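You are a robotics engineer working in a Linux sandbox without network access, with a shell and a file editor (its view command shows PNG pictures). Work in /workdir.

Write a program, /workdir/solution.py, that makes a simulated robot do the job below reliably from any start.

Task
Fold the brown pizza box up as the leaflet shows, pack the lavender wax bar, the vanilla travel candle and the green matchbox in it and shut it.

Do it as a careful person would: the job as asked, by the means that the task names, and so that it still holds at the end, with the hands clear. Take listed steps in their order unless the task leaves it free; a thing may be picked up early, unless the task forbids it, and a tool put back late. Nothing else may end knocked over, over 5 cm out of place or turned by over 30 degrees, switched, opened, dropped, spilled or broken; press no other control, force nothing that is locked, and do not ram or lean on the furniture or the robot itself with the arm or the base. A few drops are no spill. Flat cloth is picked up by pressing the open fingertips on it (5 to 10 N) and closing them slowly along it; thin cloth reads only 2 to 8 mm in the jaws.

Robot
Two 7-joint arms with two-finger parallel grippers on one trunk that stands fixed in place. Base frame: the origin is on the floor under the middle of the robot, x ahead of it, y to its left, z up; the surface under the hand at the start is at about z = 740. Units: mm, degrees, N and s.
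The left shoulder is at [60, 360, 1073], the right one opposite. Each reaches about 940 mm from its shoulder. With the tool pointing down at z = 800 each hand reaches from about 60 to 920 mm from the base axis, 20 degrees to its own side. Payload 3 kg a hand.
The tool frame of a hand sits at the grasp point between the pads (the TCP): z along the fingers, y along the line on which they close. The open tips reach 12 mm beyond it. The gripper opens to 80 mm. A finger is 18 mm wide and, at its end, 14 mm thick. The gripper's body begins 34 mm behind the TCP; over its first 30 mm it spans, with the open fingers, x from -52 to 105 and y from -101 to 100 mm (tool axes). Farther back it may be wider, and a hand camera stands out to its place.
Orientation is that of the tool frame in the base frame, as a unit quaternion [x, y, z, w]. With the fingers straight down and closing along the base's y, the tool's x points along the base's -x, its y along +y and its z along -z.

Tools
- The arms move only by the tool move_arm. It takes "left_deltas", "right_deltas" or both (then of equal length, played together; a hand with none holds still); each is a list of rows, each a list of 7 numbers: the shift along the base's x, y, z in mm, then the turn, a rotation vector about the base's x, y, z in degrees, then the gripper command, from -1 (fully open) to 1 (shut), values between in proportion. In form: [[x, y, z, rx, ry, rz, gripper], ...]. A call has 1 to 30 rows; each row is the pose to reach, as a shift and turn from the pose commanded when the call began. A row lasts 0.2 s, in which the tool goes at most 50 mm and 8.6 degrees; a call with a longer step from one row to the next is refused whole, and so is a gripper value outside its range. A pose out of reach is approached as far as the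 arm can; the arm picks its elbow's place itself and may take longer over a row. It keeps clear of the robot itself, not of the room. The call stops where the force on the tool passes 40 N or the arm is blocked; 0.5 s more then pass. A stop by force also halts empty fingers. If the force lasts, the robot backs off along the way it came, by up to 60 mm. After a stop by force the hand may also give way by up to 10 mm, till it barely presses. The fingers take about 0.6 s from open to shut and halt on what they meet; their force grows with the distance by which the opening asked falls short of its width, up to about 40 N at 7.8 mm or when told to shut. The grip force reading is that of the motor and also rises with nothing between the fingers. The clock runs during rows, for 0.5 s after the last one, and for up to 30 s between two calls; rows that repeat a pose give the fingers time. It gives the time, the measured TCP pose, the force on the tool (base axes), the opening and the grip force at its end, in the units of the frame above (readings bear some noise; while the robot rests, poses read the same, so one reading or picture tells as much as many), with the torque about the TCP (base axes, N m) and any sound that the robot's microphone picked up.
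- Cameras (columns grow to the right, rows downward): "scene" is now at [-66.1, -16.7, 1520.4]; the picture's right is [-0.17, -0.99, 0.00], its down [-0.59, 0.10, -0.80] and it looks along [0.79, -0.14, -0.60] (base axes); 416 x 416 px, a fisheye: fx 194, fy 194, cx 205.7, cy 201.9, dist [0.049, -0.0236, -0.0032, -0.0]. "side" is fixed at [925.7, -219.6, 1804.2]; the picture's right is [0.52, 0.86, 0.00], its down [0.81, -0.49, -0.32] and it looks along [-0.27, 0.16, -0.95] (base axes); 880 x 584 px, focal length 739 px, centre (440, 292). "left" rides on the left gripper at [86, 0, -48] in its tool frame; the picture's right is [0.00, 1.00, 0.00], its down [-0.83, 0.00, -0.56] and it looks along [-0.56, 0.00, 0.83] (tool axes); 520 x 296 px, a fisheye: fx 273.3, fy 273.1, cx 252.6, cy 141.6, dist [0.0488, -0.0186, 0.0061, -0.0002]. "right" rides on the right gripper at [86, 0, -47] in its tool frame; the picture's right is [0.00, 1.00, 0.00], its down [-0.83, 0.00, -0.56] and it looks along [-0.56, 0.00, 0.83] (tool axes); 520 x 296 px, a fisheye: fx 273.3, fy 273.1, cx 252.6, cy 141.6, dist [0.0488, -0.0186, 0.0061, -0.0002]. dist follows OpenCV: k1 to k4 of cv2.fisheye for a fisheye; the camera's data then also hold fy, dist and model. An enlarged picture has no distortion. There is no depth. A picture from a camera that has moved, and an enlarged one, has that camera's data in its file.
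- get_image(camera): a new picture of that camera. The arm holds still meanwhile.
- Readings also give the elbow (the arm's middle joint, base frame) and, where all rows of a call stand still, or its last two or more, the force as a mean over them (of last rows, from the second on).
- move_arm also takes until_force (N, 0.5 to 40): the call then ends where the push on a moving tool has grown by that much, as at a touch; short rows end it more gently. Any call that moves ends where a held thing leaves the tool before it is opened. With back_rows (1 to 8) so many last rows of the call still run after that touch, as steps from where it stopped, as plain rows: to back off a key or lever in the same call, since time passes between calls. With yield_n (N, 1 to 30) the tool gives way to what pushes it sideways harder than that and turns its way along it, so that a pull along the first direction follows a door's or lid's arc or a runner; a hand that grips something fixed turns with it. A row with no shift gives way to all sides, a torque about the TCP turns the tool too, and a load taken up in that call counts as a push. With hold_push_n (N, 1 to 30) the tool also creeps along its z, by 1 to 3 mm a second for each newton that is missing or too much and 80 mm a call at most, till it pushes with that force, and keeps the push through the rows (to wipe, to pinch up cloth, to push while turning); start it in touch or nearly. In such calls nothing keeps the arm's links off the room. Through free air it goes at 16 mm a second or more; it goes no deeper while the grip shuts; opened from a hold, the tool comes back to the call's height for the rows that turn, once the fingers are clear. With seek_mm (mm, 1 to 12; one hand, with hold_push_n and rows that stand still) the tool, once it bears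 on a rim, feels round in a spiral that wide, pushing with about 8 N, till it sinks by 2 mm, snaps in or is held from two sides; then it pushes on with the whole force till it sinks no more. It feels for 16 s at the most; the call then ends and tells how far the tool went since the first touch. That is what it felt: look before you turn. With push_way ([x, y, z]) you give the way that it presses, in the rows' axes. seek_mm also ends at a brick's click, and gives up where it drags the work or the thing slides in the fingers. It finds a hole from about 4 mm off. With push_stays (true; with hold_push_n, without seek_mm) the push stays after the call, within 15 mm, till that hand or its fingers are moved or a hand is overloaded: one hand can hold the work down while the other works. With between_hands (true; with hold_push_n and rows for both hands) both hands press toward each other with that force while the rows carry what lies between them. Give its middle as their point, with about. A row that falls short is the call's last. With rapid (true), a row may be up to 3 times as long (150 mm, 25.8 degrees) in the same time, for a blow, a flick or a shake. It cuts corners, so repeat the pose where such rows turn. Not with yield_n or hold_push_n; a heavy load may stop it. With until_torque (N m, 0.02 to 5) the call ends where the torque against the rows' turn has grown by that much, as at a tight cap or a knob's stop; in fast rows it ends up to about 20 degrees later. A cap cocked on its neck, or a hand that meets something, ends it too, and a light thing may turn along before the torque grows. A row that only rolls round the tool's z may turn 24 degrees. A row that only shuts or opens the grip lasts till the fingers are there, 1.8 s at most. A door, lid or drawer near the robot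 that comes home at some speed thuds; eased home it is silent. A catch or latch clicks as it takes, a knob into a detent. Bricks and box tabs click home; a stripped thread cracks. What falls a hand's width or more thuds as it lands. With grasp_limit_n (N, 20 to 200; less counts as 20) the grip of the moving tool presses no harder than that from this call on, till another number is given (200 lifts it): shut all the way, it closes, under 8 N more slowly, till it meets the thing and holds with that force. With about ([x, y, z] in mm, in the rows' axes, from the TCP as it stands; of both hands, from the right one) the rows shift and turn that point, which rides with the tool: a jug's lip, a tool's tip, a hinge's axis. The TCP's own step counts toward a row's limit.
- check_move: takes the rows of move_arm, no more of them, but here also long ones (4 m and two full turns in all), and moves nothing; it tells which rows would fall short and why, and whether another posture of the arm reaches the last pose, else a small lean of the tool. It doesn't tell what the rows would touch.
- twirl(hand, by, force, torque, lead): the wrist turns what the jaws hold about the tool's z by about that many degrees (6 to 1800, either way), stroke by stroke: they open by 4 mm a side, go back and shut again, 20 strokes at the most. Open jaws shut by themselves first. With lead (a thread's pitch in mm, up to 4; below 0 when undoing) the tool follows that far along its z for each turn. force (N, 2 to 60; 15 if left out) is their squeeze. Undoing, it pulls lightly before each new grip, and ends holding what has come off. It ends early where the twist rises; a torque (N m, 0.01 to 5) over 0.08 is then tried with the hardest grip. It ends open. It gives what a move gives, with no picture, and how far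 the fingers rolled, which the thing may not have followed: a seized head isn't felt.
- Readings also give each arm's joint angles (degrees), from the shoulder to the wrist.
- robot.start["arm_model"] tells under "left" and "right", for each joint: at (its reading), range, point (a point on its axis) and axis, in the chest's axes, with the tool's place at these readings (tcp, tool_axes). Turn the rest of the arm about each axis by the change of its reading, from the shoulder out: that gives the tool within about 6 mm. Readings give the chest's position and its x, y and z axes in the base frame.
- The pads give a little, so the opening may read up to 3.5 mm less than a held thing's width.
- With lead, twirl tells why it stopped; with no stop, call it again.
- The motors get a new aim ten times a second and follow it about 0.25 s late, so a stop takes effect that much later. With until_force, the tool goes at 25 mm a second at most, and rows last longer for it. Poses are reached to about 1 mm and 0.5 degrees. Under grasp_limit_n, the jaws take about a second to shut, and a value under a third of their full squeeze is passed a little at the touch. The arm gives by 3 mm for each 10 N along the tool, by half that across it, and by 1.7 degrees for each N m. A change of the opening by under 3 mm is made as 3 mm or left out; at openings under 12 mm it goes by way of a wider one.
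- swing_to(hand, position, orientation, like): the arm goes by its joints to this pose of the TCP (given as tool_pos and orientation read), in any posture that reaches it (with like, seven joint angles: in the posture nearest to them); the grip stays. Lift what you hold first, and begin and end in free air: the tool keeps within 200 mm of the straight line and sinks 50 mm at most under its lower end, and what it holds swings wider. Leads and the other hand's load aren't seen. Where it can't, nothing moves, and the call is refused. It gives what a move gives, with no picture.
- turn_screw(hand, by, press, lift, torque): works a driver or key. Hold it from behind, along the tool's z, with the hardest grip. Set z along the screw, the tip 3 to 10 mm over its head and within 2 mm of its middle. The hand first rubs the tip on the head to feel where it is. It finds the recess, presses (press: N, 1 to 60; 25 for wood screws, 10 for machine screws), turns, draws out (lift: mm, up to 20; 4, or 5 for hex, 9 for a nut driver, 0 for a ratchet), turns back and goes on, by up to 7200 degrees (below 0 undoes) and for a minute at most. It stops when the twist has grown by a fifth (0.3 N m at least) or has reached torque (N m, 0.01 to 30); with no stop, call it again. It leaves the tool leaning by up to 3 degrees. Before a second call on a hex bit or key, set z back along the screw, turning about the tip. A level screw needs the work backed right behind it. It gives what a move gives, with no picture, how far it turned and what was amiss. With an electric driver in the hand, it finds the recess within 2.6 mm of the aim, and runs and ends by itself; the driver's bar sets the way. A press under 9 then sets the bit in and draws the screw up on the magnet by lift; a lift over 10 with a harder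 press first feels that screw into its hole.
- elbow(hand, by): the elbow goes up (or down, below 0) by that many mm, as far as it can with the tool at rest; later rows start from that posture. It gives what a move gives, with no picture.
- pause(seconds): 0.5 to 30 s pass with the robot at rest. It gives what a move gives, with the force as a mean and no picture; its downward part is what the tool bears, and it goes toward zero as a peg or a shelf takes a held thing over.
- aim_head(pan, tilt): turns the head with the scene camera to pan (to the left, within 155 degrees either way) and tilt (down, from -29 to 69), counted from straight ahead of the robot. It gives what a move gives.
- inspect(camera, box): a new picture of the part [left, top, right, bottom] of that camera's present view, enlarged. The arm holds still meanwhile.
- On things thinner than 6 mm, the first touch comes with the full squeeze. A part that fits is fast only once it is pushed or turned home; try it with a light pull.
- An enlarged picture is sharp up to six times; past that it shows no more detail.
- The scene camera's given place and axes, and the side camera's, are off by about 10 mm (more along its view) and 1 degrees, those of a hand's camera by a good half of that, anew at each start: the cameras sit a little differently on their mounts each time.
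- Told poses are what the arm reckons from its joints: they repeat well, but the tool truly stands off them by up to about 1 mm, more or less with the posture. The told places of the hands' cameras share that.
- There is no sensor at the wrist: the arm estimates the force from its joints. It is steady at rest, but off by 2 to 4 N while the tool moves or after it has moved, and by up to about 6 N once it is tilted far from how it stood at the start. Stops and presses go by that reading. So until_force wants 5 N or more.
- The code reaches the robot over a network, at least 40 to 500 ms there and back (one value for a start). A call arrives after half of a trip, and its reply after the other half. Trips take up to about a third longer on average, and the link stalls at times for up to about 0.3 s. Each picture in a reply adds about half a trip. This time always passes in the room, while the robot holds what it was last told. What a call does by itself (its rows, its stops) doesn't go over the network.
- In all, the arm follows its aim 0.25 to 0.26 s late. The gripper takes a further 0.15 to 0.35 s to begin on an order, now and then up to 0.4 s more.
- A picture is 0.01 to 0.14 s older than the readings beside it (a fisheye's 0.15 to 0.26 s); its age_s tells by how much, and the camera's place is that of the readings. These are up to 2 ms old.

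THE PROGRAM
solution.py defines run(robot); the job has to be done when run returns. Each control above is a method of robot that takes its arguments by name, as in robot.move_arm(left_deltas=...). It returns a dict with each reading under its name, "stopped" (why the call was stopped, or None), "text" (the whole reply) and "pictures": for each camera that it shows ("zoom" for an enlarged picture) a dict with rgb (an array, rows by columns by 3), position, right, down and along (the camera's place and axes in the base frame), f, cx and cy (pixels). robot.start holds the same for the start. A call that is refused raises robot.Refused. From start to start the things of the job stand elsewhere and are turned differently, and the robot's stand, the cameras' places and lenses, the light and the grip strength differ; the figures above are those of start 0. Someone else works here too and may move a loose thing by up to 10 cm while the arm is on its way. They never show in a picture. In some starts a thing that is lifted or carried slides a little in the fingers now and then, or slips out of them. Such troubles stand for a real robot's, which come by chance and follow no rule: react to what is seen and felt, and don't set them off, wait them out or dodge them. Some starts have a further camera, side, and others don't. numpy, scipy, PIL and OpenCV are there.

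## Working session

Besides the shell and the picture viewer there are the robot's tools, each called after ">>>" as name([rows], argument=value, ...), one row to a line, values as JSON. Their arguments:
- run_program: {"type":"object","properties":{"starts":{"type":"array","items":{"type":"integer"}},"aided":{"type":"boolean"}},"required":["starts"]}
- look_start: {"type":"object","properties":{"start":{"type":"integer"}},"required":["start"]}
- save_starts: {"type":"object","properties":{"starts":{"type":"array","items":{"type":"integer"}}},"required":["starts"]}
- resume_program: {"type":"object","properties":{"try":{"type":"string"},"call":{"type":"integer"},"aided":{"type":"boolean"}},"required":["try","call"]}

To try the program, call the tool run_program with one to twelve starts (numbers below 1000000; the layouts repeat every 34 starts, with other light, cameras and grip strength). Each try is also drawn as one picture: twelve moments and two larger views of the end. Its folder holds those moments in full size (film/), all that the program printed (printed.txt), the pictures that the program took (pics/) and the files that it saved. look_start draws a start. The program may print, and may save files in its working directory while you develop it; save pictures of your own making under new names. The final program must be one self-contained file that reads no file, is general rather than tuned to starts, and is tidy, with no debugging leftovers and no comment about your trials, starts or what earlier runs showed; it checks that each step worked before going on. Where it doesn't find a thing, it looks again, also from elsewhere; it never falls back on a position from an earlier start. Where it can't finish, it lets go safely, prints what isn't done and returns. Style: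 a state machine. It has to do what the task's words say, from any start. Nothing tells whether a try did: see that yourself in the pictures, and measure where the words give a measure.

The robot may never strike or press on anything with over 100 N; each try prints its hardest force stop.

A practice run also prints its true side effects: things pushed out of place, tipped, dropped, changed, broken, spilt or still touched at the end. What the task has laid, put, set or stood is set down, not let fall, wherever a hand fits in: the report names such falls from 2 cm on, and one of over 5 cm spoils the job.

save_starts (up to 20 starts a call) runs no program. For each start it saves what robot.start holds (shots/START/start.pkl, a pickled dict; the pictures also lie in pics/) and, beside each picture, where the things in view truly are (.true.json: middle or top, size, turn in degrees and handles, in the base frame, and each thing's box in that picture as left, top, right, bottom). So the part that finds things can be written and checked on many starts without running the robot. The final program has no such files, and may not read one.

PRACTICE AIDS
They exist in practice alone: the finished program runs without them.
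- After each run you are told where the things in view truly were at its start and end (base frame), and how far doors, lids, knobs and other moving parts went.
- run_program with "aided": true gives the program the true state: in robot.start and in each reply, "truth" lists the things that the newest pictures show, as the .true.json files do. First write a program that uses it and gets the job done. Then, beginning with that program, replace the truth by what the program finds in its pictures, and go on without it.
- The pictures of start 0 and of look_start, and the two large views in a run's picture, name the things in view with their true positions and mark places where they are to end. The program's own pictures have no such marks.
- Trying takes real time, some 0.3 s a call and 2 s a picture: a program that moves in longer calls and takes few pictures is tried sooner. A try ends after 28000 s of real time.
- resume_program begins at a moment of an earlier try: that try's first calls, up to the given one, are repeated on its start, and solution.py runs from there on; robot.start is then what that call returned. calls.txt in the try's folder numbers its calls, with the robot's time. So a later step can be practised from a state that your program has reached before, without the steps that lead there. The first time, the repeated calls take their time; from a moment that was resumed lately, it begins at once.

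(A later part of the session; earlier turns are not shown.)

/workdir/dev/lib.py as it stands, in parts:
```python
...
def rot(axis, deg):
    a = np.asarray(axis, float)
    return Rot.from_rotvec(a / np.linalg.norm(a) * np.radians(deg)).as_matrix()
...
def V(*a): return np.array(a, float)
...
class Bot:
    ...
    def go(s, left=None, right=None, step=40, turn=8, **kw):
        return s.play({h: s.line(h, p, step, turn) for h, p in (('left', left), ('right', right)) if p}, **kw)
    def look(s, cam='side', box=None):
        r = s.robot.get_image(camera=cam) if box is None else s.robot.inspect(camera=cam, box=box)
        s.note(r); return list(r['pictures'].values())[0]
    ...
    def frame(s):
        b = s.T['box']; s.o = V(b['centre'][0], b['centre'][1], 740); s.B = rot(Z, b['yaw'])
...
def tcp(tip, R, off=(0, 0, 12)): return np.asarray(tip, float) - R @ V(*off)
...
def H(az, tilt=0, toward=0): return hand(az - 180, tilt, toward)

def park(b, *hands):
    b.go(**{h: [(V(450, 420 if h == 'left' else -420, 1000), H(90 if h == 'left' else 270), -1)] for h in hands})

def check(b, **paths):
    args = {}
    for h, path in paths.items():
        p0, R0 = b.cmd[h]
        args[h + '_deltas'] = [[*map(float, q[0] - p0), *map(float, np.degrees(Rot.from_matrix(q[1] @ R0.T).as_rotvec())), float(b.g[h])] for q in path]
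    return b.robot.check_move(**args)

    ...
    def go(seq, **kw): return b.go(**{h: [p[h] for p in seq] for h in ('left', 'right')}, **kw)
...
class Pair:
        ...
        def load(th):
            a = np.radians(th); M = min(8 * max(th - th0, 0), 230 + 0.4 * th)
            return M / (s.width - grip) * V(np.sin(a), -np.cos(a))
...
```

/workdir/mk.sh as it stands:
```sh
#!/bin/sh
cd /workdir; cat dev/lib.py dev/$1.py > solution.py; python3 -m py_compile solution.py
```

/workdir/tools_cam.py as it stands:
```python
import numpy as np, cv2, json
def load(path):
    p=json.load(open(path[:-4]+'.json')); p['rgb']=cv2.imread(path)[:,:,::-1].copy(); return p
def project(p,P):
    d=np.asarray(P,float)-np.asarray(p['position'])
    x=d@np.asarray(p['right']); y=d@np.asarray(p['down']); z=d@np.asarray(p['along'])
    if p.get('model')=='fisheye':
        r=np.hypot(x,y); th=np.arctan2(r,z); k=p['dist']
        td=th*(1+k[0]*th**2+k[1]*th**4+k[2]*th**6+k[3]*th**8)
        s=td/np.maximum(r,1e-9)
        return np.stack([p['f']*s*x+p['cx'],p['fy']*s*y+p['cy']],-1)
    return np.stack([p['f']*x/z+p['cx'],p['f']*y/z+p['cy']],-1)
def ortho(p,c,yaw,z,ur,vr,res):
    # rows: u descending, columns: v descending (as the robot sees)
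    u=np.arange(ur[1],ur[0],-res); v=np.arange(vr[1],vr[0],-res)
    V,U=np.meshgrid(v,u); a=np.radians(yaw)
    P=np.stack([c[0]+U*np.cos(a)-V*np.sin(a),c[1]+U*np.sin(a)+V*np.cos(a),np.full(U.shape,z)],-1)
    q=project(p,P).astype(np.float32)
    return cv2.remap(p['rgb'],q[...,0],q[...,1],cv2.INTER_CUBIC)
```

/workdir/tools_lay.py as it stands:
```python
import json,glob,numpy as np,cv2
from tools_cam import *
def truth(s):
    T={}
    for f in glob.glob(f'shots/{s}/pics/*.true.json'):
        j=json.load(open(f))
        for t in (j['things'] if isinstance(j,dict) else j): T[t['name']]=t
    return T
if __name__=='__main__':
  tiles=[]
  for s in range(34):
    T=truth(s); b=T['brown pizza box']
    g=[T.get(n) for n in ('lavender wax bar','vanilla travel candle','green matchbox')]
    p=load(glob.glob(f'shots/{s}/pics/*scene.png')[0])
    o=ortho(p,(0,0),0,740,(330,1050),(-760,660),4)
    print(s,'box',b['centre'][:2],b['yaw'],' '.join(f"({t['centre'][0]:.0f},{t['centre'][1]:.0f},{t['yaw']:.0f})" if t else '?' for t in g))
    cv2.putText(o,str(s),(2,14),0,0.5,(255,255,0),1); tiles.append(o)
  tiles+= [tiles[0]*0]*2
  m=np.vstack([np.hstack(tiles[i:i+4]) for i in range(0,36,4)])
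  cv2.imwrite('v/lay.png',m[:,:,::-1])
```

View /workdir/v/lay.png

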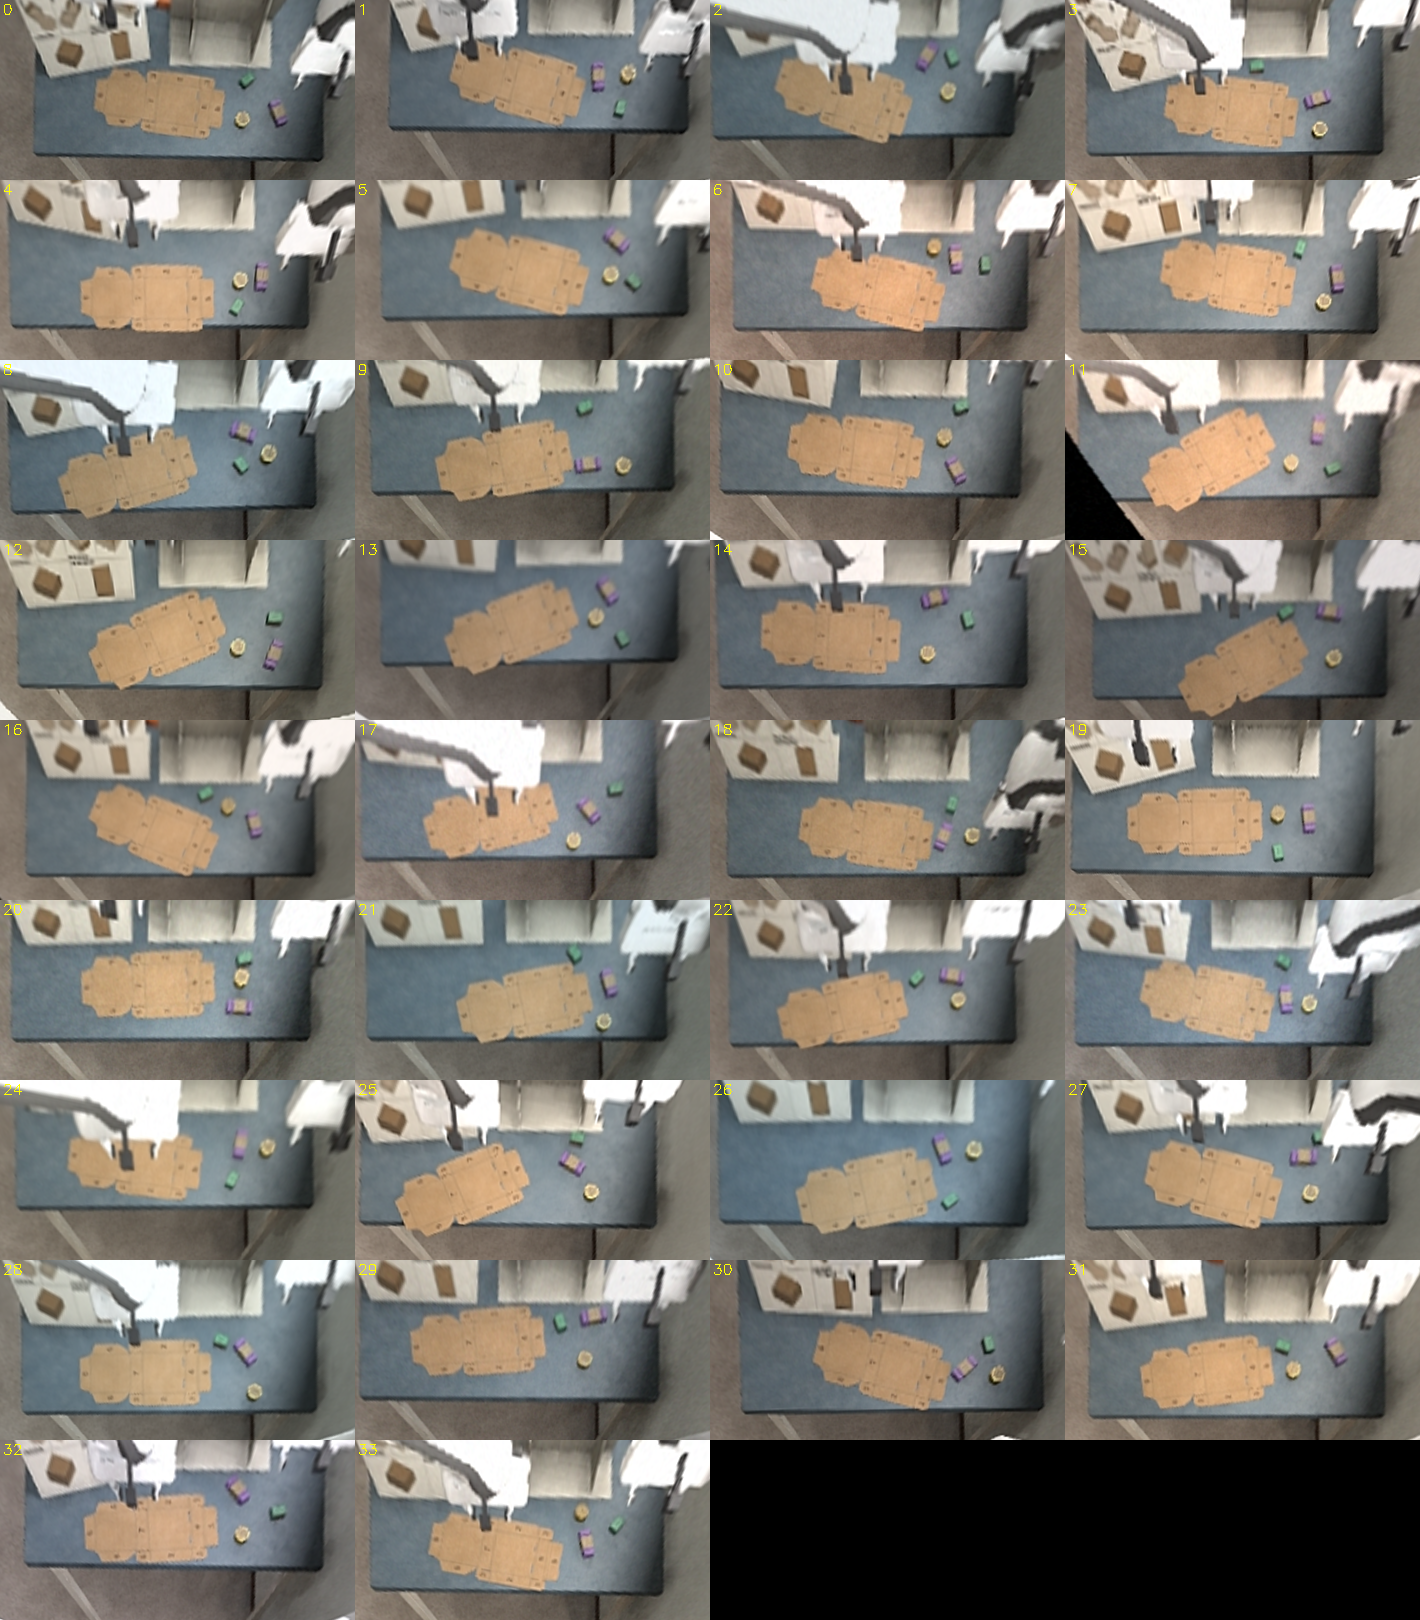

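```bash
cd /workdir; python3 - <<'E'
from tools_lay import *
import pickle
print([truth(s)['brown pizza box']['foot_top_z'][0] for s in range(40)])
print([truth(s)['lavender wax bar']['size'] for s in range(0,40,7)],[truth(s)['green matchbox']['size'] for s in range(0,40,7)],[truth(s)['brown pizza box']['size'] for s in range(0,40,7)])
print([(tuple(t['centre'][:2])) for s in (1,17,25,29,28,0) for n,t in truth(s).items() if 'leaflet' in n])
print([(s,truth(s)['brown pizza box']['centre'],truth(s)['brown pizza box']['yaw']) for s in range(34,40)])
r=pickle.load(open('shots/29/start.pkl','rb')); print(r.keys()); print({k:v for k,v in r['pictures']['scene'].items() if k!='rgb'})
for s in range(0,40,4):
    r=pickle.load(open(f'shots/{s}/start.pkl','rb')); print(r['left_tool_pos'],r['right_tool_pos'],r['chest position'],r['head pan, tilt'],np.round(r['pictures']['scene']['position']),list(r['pictures']))
E
cat > dev/e31.py <<'E'
def main(robot):
    b = Bot(robot); b.frame(); print(b.o); park(b, 'left', 'right')
    r = robot.aim_head(pan=10, tilt=48); print(r['head pan, tilt'], list(r.get('pictures', {})))
    b.go(right=[(V(500, -300, 950),)]); print(b.r['head pan, tilt'])
    b.go(left=[(V(500, 400, 950),)]); print(b.r['head pan, tilt'])
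    p = b.look('scene'); print(b.r['head pan, tilt'])
    p = b.look('scene', [140, 150, 270, 230]); print(p['rgb'].shape, {k: v for k, v in p.items() if k != 'rgb'})
    p = b.look('scene', [150, 140, 260, 250]); print(p['rgb'].shape, {k: v for k, v in p.items() if k != 'rgb'})
    b.B = np.eye(3)
    def ok(h, tip, R):
        t = check(b, **{h: [(tcp(tip, R), R)]})['text']; m = re.search(r'([\d.]+) mm', t)
        return t
    print(ok('right', V(716, 95, 766), rot(Y, 5) @ H(270, 15, 270))[:400])
    print(ok('right', V(816, 95, 766), rot(Y, 5) @ H(270, 15, 270))[:400])
    print(check(b, right=[(V(816, 95, 766), H(270))]).keys())
E
./mk.sh e31
```

```text
[740.0, 740.0, 740.0, 740.0, 740.0, 740.0, 740.0, 740.0, 740.0, 740.0, 740.0, 740.0, 740.0, 740.0, 740.0, 740.0, 740.0, 740.0, 740.0, 740.0, 740.0, 740.0, 740.0, 740.0, 740.0, 740.0, 740.0, 740.0, 740.0, 740.0, 740.0, 740.0, 740.0, 740.0, 740.0, 740.0, 740.0, 740.0, 740.0, 740.0]
[[100.0, 44.0, 18.0], [100.0, 44.0, 18.0], [100.0, 44.0, 18.0], [100.0, 44.0, 18.0], [100.0, 44.0, 18.0], [100.0, 44.0, 18.0]] [[56.0, 37.0, 17.0], [56.0, 37.0, 17.0], [56.0, 37.0, 17.0], [56.0, 37.0, 17.0], [56.0, 37.0, 17.0], [56.0, 37.0, 17.0]] [[163.0, 173.0, 3.0], [163.0, 173.0, 3.0], [163.0, 173.0, 3.0], [163.0, 173.0, 3.0], [163.0, 173.0, 3.0], [163.0, 173.0, 3.0]]
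[]
[(34, [660.0, -54.0, 741.0], -6.0), (35, [711.0, -51.0, 741.0], -14.0), (36, [624.0, 42.0, 741.0], -19.0), (37, [606.0, -73.0, 741.0], -8.0), (38, [552.0, -36.0, 741.0], 0.0), (39, [650.0, -76.0, 741.0], -15.0)]
dict_keys(['stopped', 'text', 'time_s', 'left_tool_pos', 'left_orientation', 'left_contact_force', 'left_wrist_torque', 'left_opening', 'left_grasp_force', 'left_joint angles', 'left_elbow', 'right_tool_pos', 'right_orientation', 'right_contact_force', 'right_wrist_torque', 'right_opening', 'right_grasp_force', 'right_joint angles', 'right_elbow', 'chest position', 'chest axes', 'head pan, tilt', 'pictures', 'arm_model'])
{'position': array([-102.3,  -29. , 1479.2]), 'right': array([-0.4251, -0.9052,  0.    ]), 'down': array([-0.815 ,  0.3827, -0.4351]), 'along': array([ 0.3938, -0.1849, -0.9004]), 'f': 194.0, 'cx': 205.7, 'cy': 201.9, 'fy': 194.0, 'dist': array([ 0.049 , -0.0236, -0.0032, -0.    ]), 'model': 'fisheye', 'age_s': 0.217}
[606.0, 113.2, 1041.1] [492.8, -429.6, 1001.2] [0.0, -0.2, 1072.9] [-9.7, 36.6] [ -66.  -17. 1520.] ['scene', 'right', 'left', 'side']
[482.0, 56.3, 1020.1] [422.6, -381.9, 1004.4] [0.1, 0.1, 1072.9] [12.5, 54.0] [ -84.   18. 1493.] ['scene', 'right', 'left', 'side']
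[405.8, 59.7, 1048.9] [510.2, -353.0, 980.2] [0.0, -0.1, 1072.7] [-7.1, 46.6] [ -74.  -11. 1504.] ['scene', 'right', 'left', 'side']
[634.4, 40.8, 999.4] [534.7, -444.6, 1055.4] [-0.1, 0.2, 1073.0] [2.5, 57.0] [ -86.    3. 1488.] ['scene', 'right', 'left', 'side']
[577.7, 135.2, 1066.7] [511.0, -347.4, 1002.3] [0.0, -0.1, 1073.0] [-35.3, 44.5] [ -88.  -54. 1507.] ['scene', 'right', 'left', 'side']
[618.4, 113.4, 1027.3] [482.2, -332.9, 1051.0] [-0.2, 0.0, 1073.0] [-13.6, 37.4] [ -68.  -23. 1519.] ['scene', 'right', 'left', 'side']
[406.6, 55.4, 1071.4] [477.1, -392.1, 1036.7] [0.0, -0.2, 1072.9] [-10.2, 43.6] [ -72.  -16. 1509.] ['scene', 'right', 'left', 'side']
[482.6, 50.1, 1002.4] [545.4, -379.6, 1018.6] [-0.0, -0.0, 1073.1] [-30.8, 49.2] [ -89.  -45. 1500.] ['scene', 'right', 'left', 'side']
[531.3, 84.6, 984.5] [587.2, -338.7, 1011.6] [-0.1, 0.1, 1072.9] [-20.7, 56.7] [ -90.  -28. 1489.] ['scene', 'right', 'left', 'side']
[577.0, 166.2, 1015.7] [542.7, -439.9, 998.4] [-0.1, -0.1, 1073.0] [-28.4, 49.7] [ -88.  -41. 1499.] ['scene', 'right', 'left', 'side']
```

>>> run_program(starts=[29], aided=true)

```text
start 29: the program ran to its end; ended at 7 s after 10 calls; force stops 0; side effects: none; picture: runs/058_start29/film.png
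truly, at the start (base frame, mm): brown pizza box middle [720.0, 86.0, 741.0], turned 5.0 degrees; lavender wax bar middle [810.0, -296.0, 749.0], turned 102.0 degrees; brown pizza box inside top [720.0, 87.0, 743.0], turned 5.0 degrees; vanilla travel candle middle [635.0, -260.0, 751.0], turned -94.0 degrees; green matchbox middle [783.0, -164.0, 748.0], turned 22.0 degrees; brown pizza box left side middle [615.0, 77.0, 741.0], turned to 0.0 degrees (shut 90.0, open 0.0); brown pizza box left back ear middle [606.0, 186.0, 741.0], turned to 0.0 degrees (shut 90.0, open 0.0); brown pizza box back wall middle [711.0, 196.0, 741.0], turned to -0.0 degrees (shut 90.0, open 0.0); brown pizza box left front ear middle [625.0, -35.0, 741.0], turned to -0.0 degrees (shut 90.0, open 0.0); brown pizza box left lid wing middle [606.0, 296.0, 741.0], turned to 0.0 degrees (shut 90.0, open 0.0); brown pizza box lid middle [702.0, 301.0, 741.0], turned to 0.0 degrees (shut 90.0, open 0.0); brown pizza box front wall middle [730.0, -25.0, 741.0], turned to -0.0 degrees (shut 90.0, open 0.0); brown pizza box wall top middle [732.0, -52.0, 741.0], turned to -0.0 degrees (shut 90.0, open 0.0); brown pizza box right side middle [826.0, 95.0, 741.0], turned to 0.0 degrees (shut 90.0, open 0.0); brown pizza box right back ear middle [816.0, 205.0, 741.0], turned to 0.0 degrees (shut 90.0, open 0.0); brown pizza box inner wall middle [735.0, -79.0, 741.0], turned to 0.0 degrees (shut 90.0, open 0.0)
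truly, at the end (base frame, mm): brown pizza box middle [720.0, 86.0, 741.0], turned 5.0 degrees; lavender wax bar middle [810.0, -296.0, 749.0], turned 102.0 degrees; brown pizza box inside top [720.0, 87.0, 743.0], turned 5.0 degrees; vanilla travel candle middle [635.0, -260.0, 751.0], turned -94.0 degrees; green matchbox middle [783.0, -164.0, 748.0], turned 22.0 degrees; brown pizza box left lid wing middle [606.0, 296.0, 741.0], turned to 0.0 degrees (shut 90.0, open 0.0); brown pizza box lid flap middle [693.0, 402.0, 741.0], turned to 0.0 degrees (shut 90.0, open 0.0); brown pizza box lid middle [702.0, 301.0, 741.0], turned to 0.0 degrees (shut 90.0, open 0.0); brown pizza box left back ear middle [606.0, 186.0, 741.0], turned to 0.0 degrees (shut 90.0, open 0.0); brown pizza box back wall middle [711.0, 196.0, 741.0], turned to -0.0 degrees (shut 90.0, open 0.0); brown pizza box left front ear middle [625.0, -35.0, 741.0], turned to -0.0 degrees (shut 90.0, open 0.0); brown pizza box right lid wing middle [797.0, 313.0, 741.0], turned to 0.0 degrees (shut 90.0, open 0.0); brown pizza box inner wall middle [735.0, -79.0, 741.0], turned to 0.0 degrees (shut 90.0, open 0.0); brown pizza box wall top middle [732.0, -52.0, 741.0], turned to -0.0 degrees (shut 90.0, open 0.0); brown pizza box left side middle [615.0, 77.0, 741.0], turned to 0.0 degrees (shut 90.0, open 0.0); brown pizza box front wall middle [730.0, -25.0, 741.0], turned to -0.0 degrees (shut 90.0, open 0.0)
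truly, parts that move: brown pizza box left side turns from 90 (shut) to 0 (open) degrees: 0 at the start, 0 to 0 on the way, 0 at the end; brown pizza box left back ear turns from 90 (shut) to 0 (open) degrees: 0 at the start, 0 to 0 on the way, 0 at the end; brown pizza box back wall turns from 90 (shut) to 0 (open) degrees: -0 at the start, -0 to -0 on the way, -0 at the end; brown pizza box left front ear turns from 90 (shut) to 0 (open) degrees: -0 at the start, -0 to -0 on the way, -0 at the end; brown pizza box left lid wing turns from 90 (shut) to 0 (open) degrees: 0 at the start, 0 to 0 on the way, 0 at the end; brown pizza box lid turns from 90 (shut) to 0 (open) degrees: 0 at the start, 0 to 0 on the way, 0 at the end; brown pizza box front wall turns from 90 (shut) to 0 (open) degrees: -0 at the start, -0 to -0 on the way, -0 at the end; brown pizza box wall top turns from 90 (shut) to 0 (open) degrees: -0 at the start, -0 to -0 on the way, -0 at the end
[720.  86. 740.]
[10.1, 47.9] []
[10.1, 47.9]
[10.1, 47.9]
[10.1, 47.9]
(416, 416, 3) {'position': array([ -76.2,   15.4, 1501.8]), 'right': array([ 0.2, -1. , -0. ]), 'down': array([-0.7, -0.1, -0.7]), 'along': array([ 0.7,  0.1, -0.7]), 'f': 588.0, 'cx': 210.1, 'cy': 246.4, 'age_s': 0.196}
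(416, 416, 3) {'position': array([ -76.2,   15.5, 1501.8]), 'right': array([ 0.2, -1. ,  0. ]), 'down': array([-0.7, -0.1, -0.7]), 'along': array([ 0.7,  0.1, -0.7]), 'f': 694.6, 'cx': 210.5, 'cy': 234.8, 'age_s': 0.209}
every row is in reach
right hand would fall short: row 1 (row 1: the arm is stretched; short by 79.0 mm and 2.0 degrees; no clear posture reaches the last pose from here)
dict_keys(['stopped', 'text', 'right hand would fall short', 'truth', 'pictures'])
```

```bash
cd /workdir && ls && ls dev && wc -l dev/*.py
```

```text
__pycache__
dev
mk.sh
pics
runs
shots
solution.py
start0
tools_cam.py
tools_geo.py
tools_kin.py
tools_lay.py
tools_log.py
tools_mont.py
tools_sum.py
v
e1.py
e10.py
e11.py
e12.py
e13.py
e14.py
e15.py
e16.py
e17.py
e18.py
e18b.py
e19.py
e2.py
e20.py
e21.py
e22.py
e23.py
e24.py
e25.py
e26.py
e27.py
e28.py
e29.py
e3.py
e30.py
e31.py
e4.py
e5.py
e6.py
e7.py
e8.py
e9.py
lib.py
   17 dev/e1.py
   43 dev/e10.py
   32 dev/e11.py
   26 dev/e12.py
   20 dev/e13.py
   28 dev/e14.py
   25 dev/e15.py
   34 dev/e16.py
   15 dev/e17.py
   36 dev/e18.py
   29 dev/e18b.py
   21 dev/e19.py
   24 dev/e2.py
   21 dev/e20.py
   26 dev/e21.py
   17 dev/e22.py
   19 dev/e23.py
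   25 dev/e24.py
   30 dev/e25.py
   32 dev/e26.py
   33 dev/e27.py
   41 dev/e28.py
   15 dev/e29.py
   20 dev/e3.py
   31 dev/e30.py
   15 dev/e31.py
   32 dev/e4.py
   22 dev/e5.py
   41 dev/e6.py
   15 dev/e7.py
   23 dev/e8.py
   15 dev/e9.py
  313 dev/lib.py
 1136 total
```

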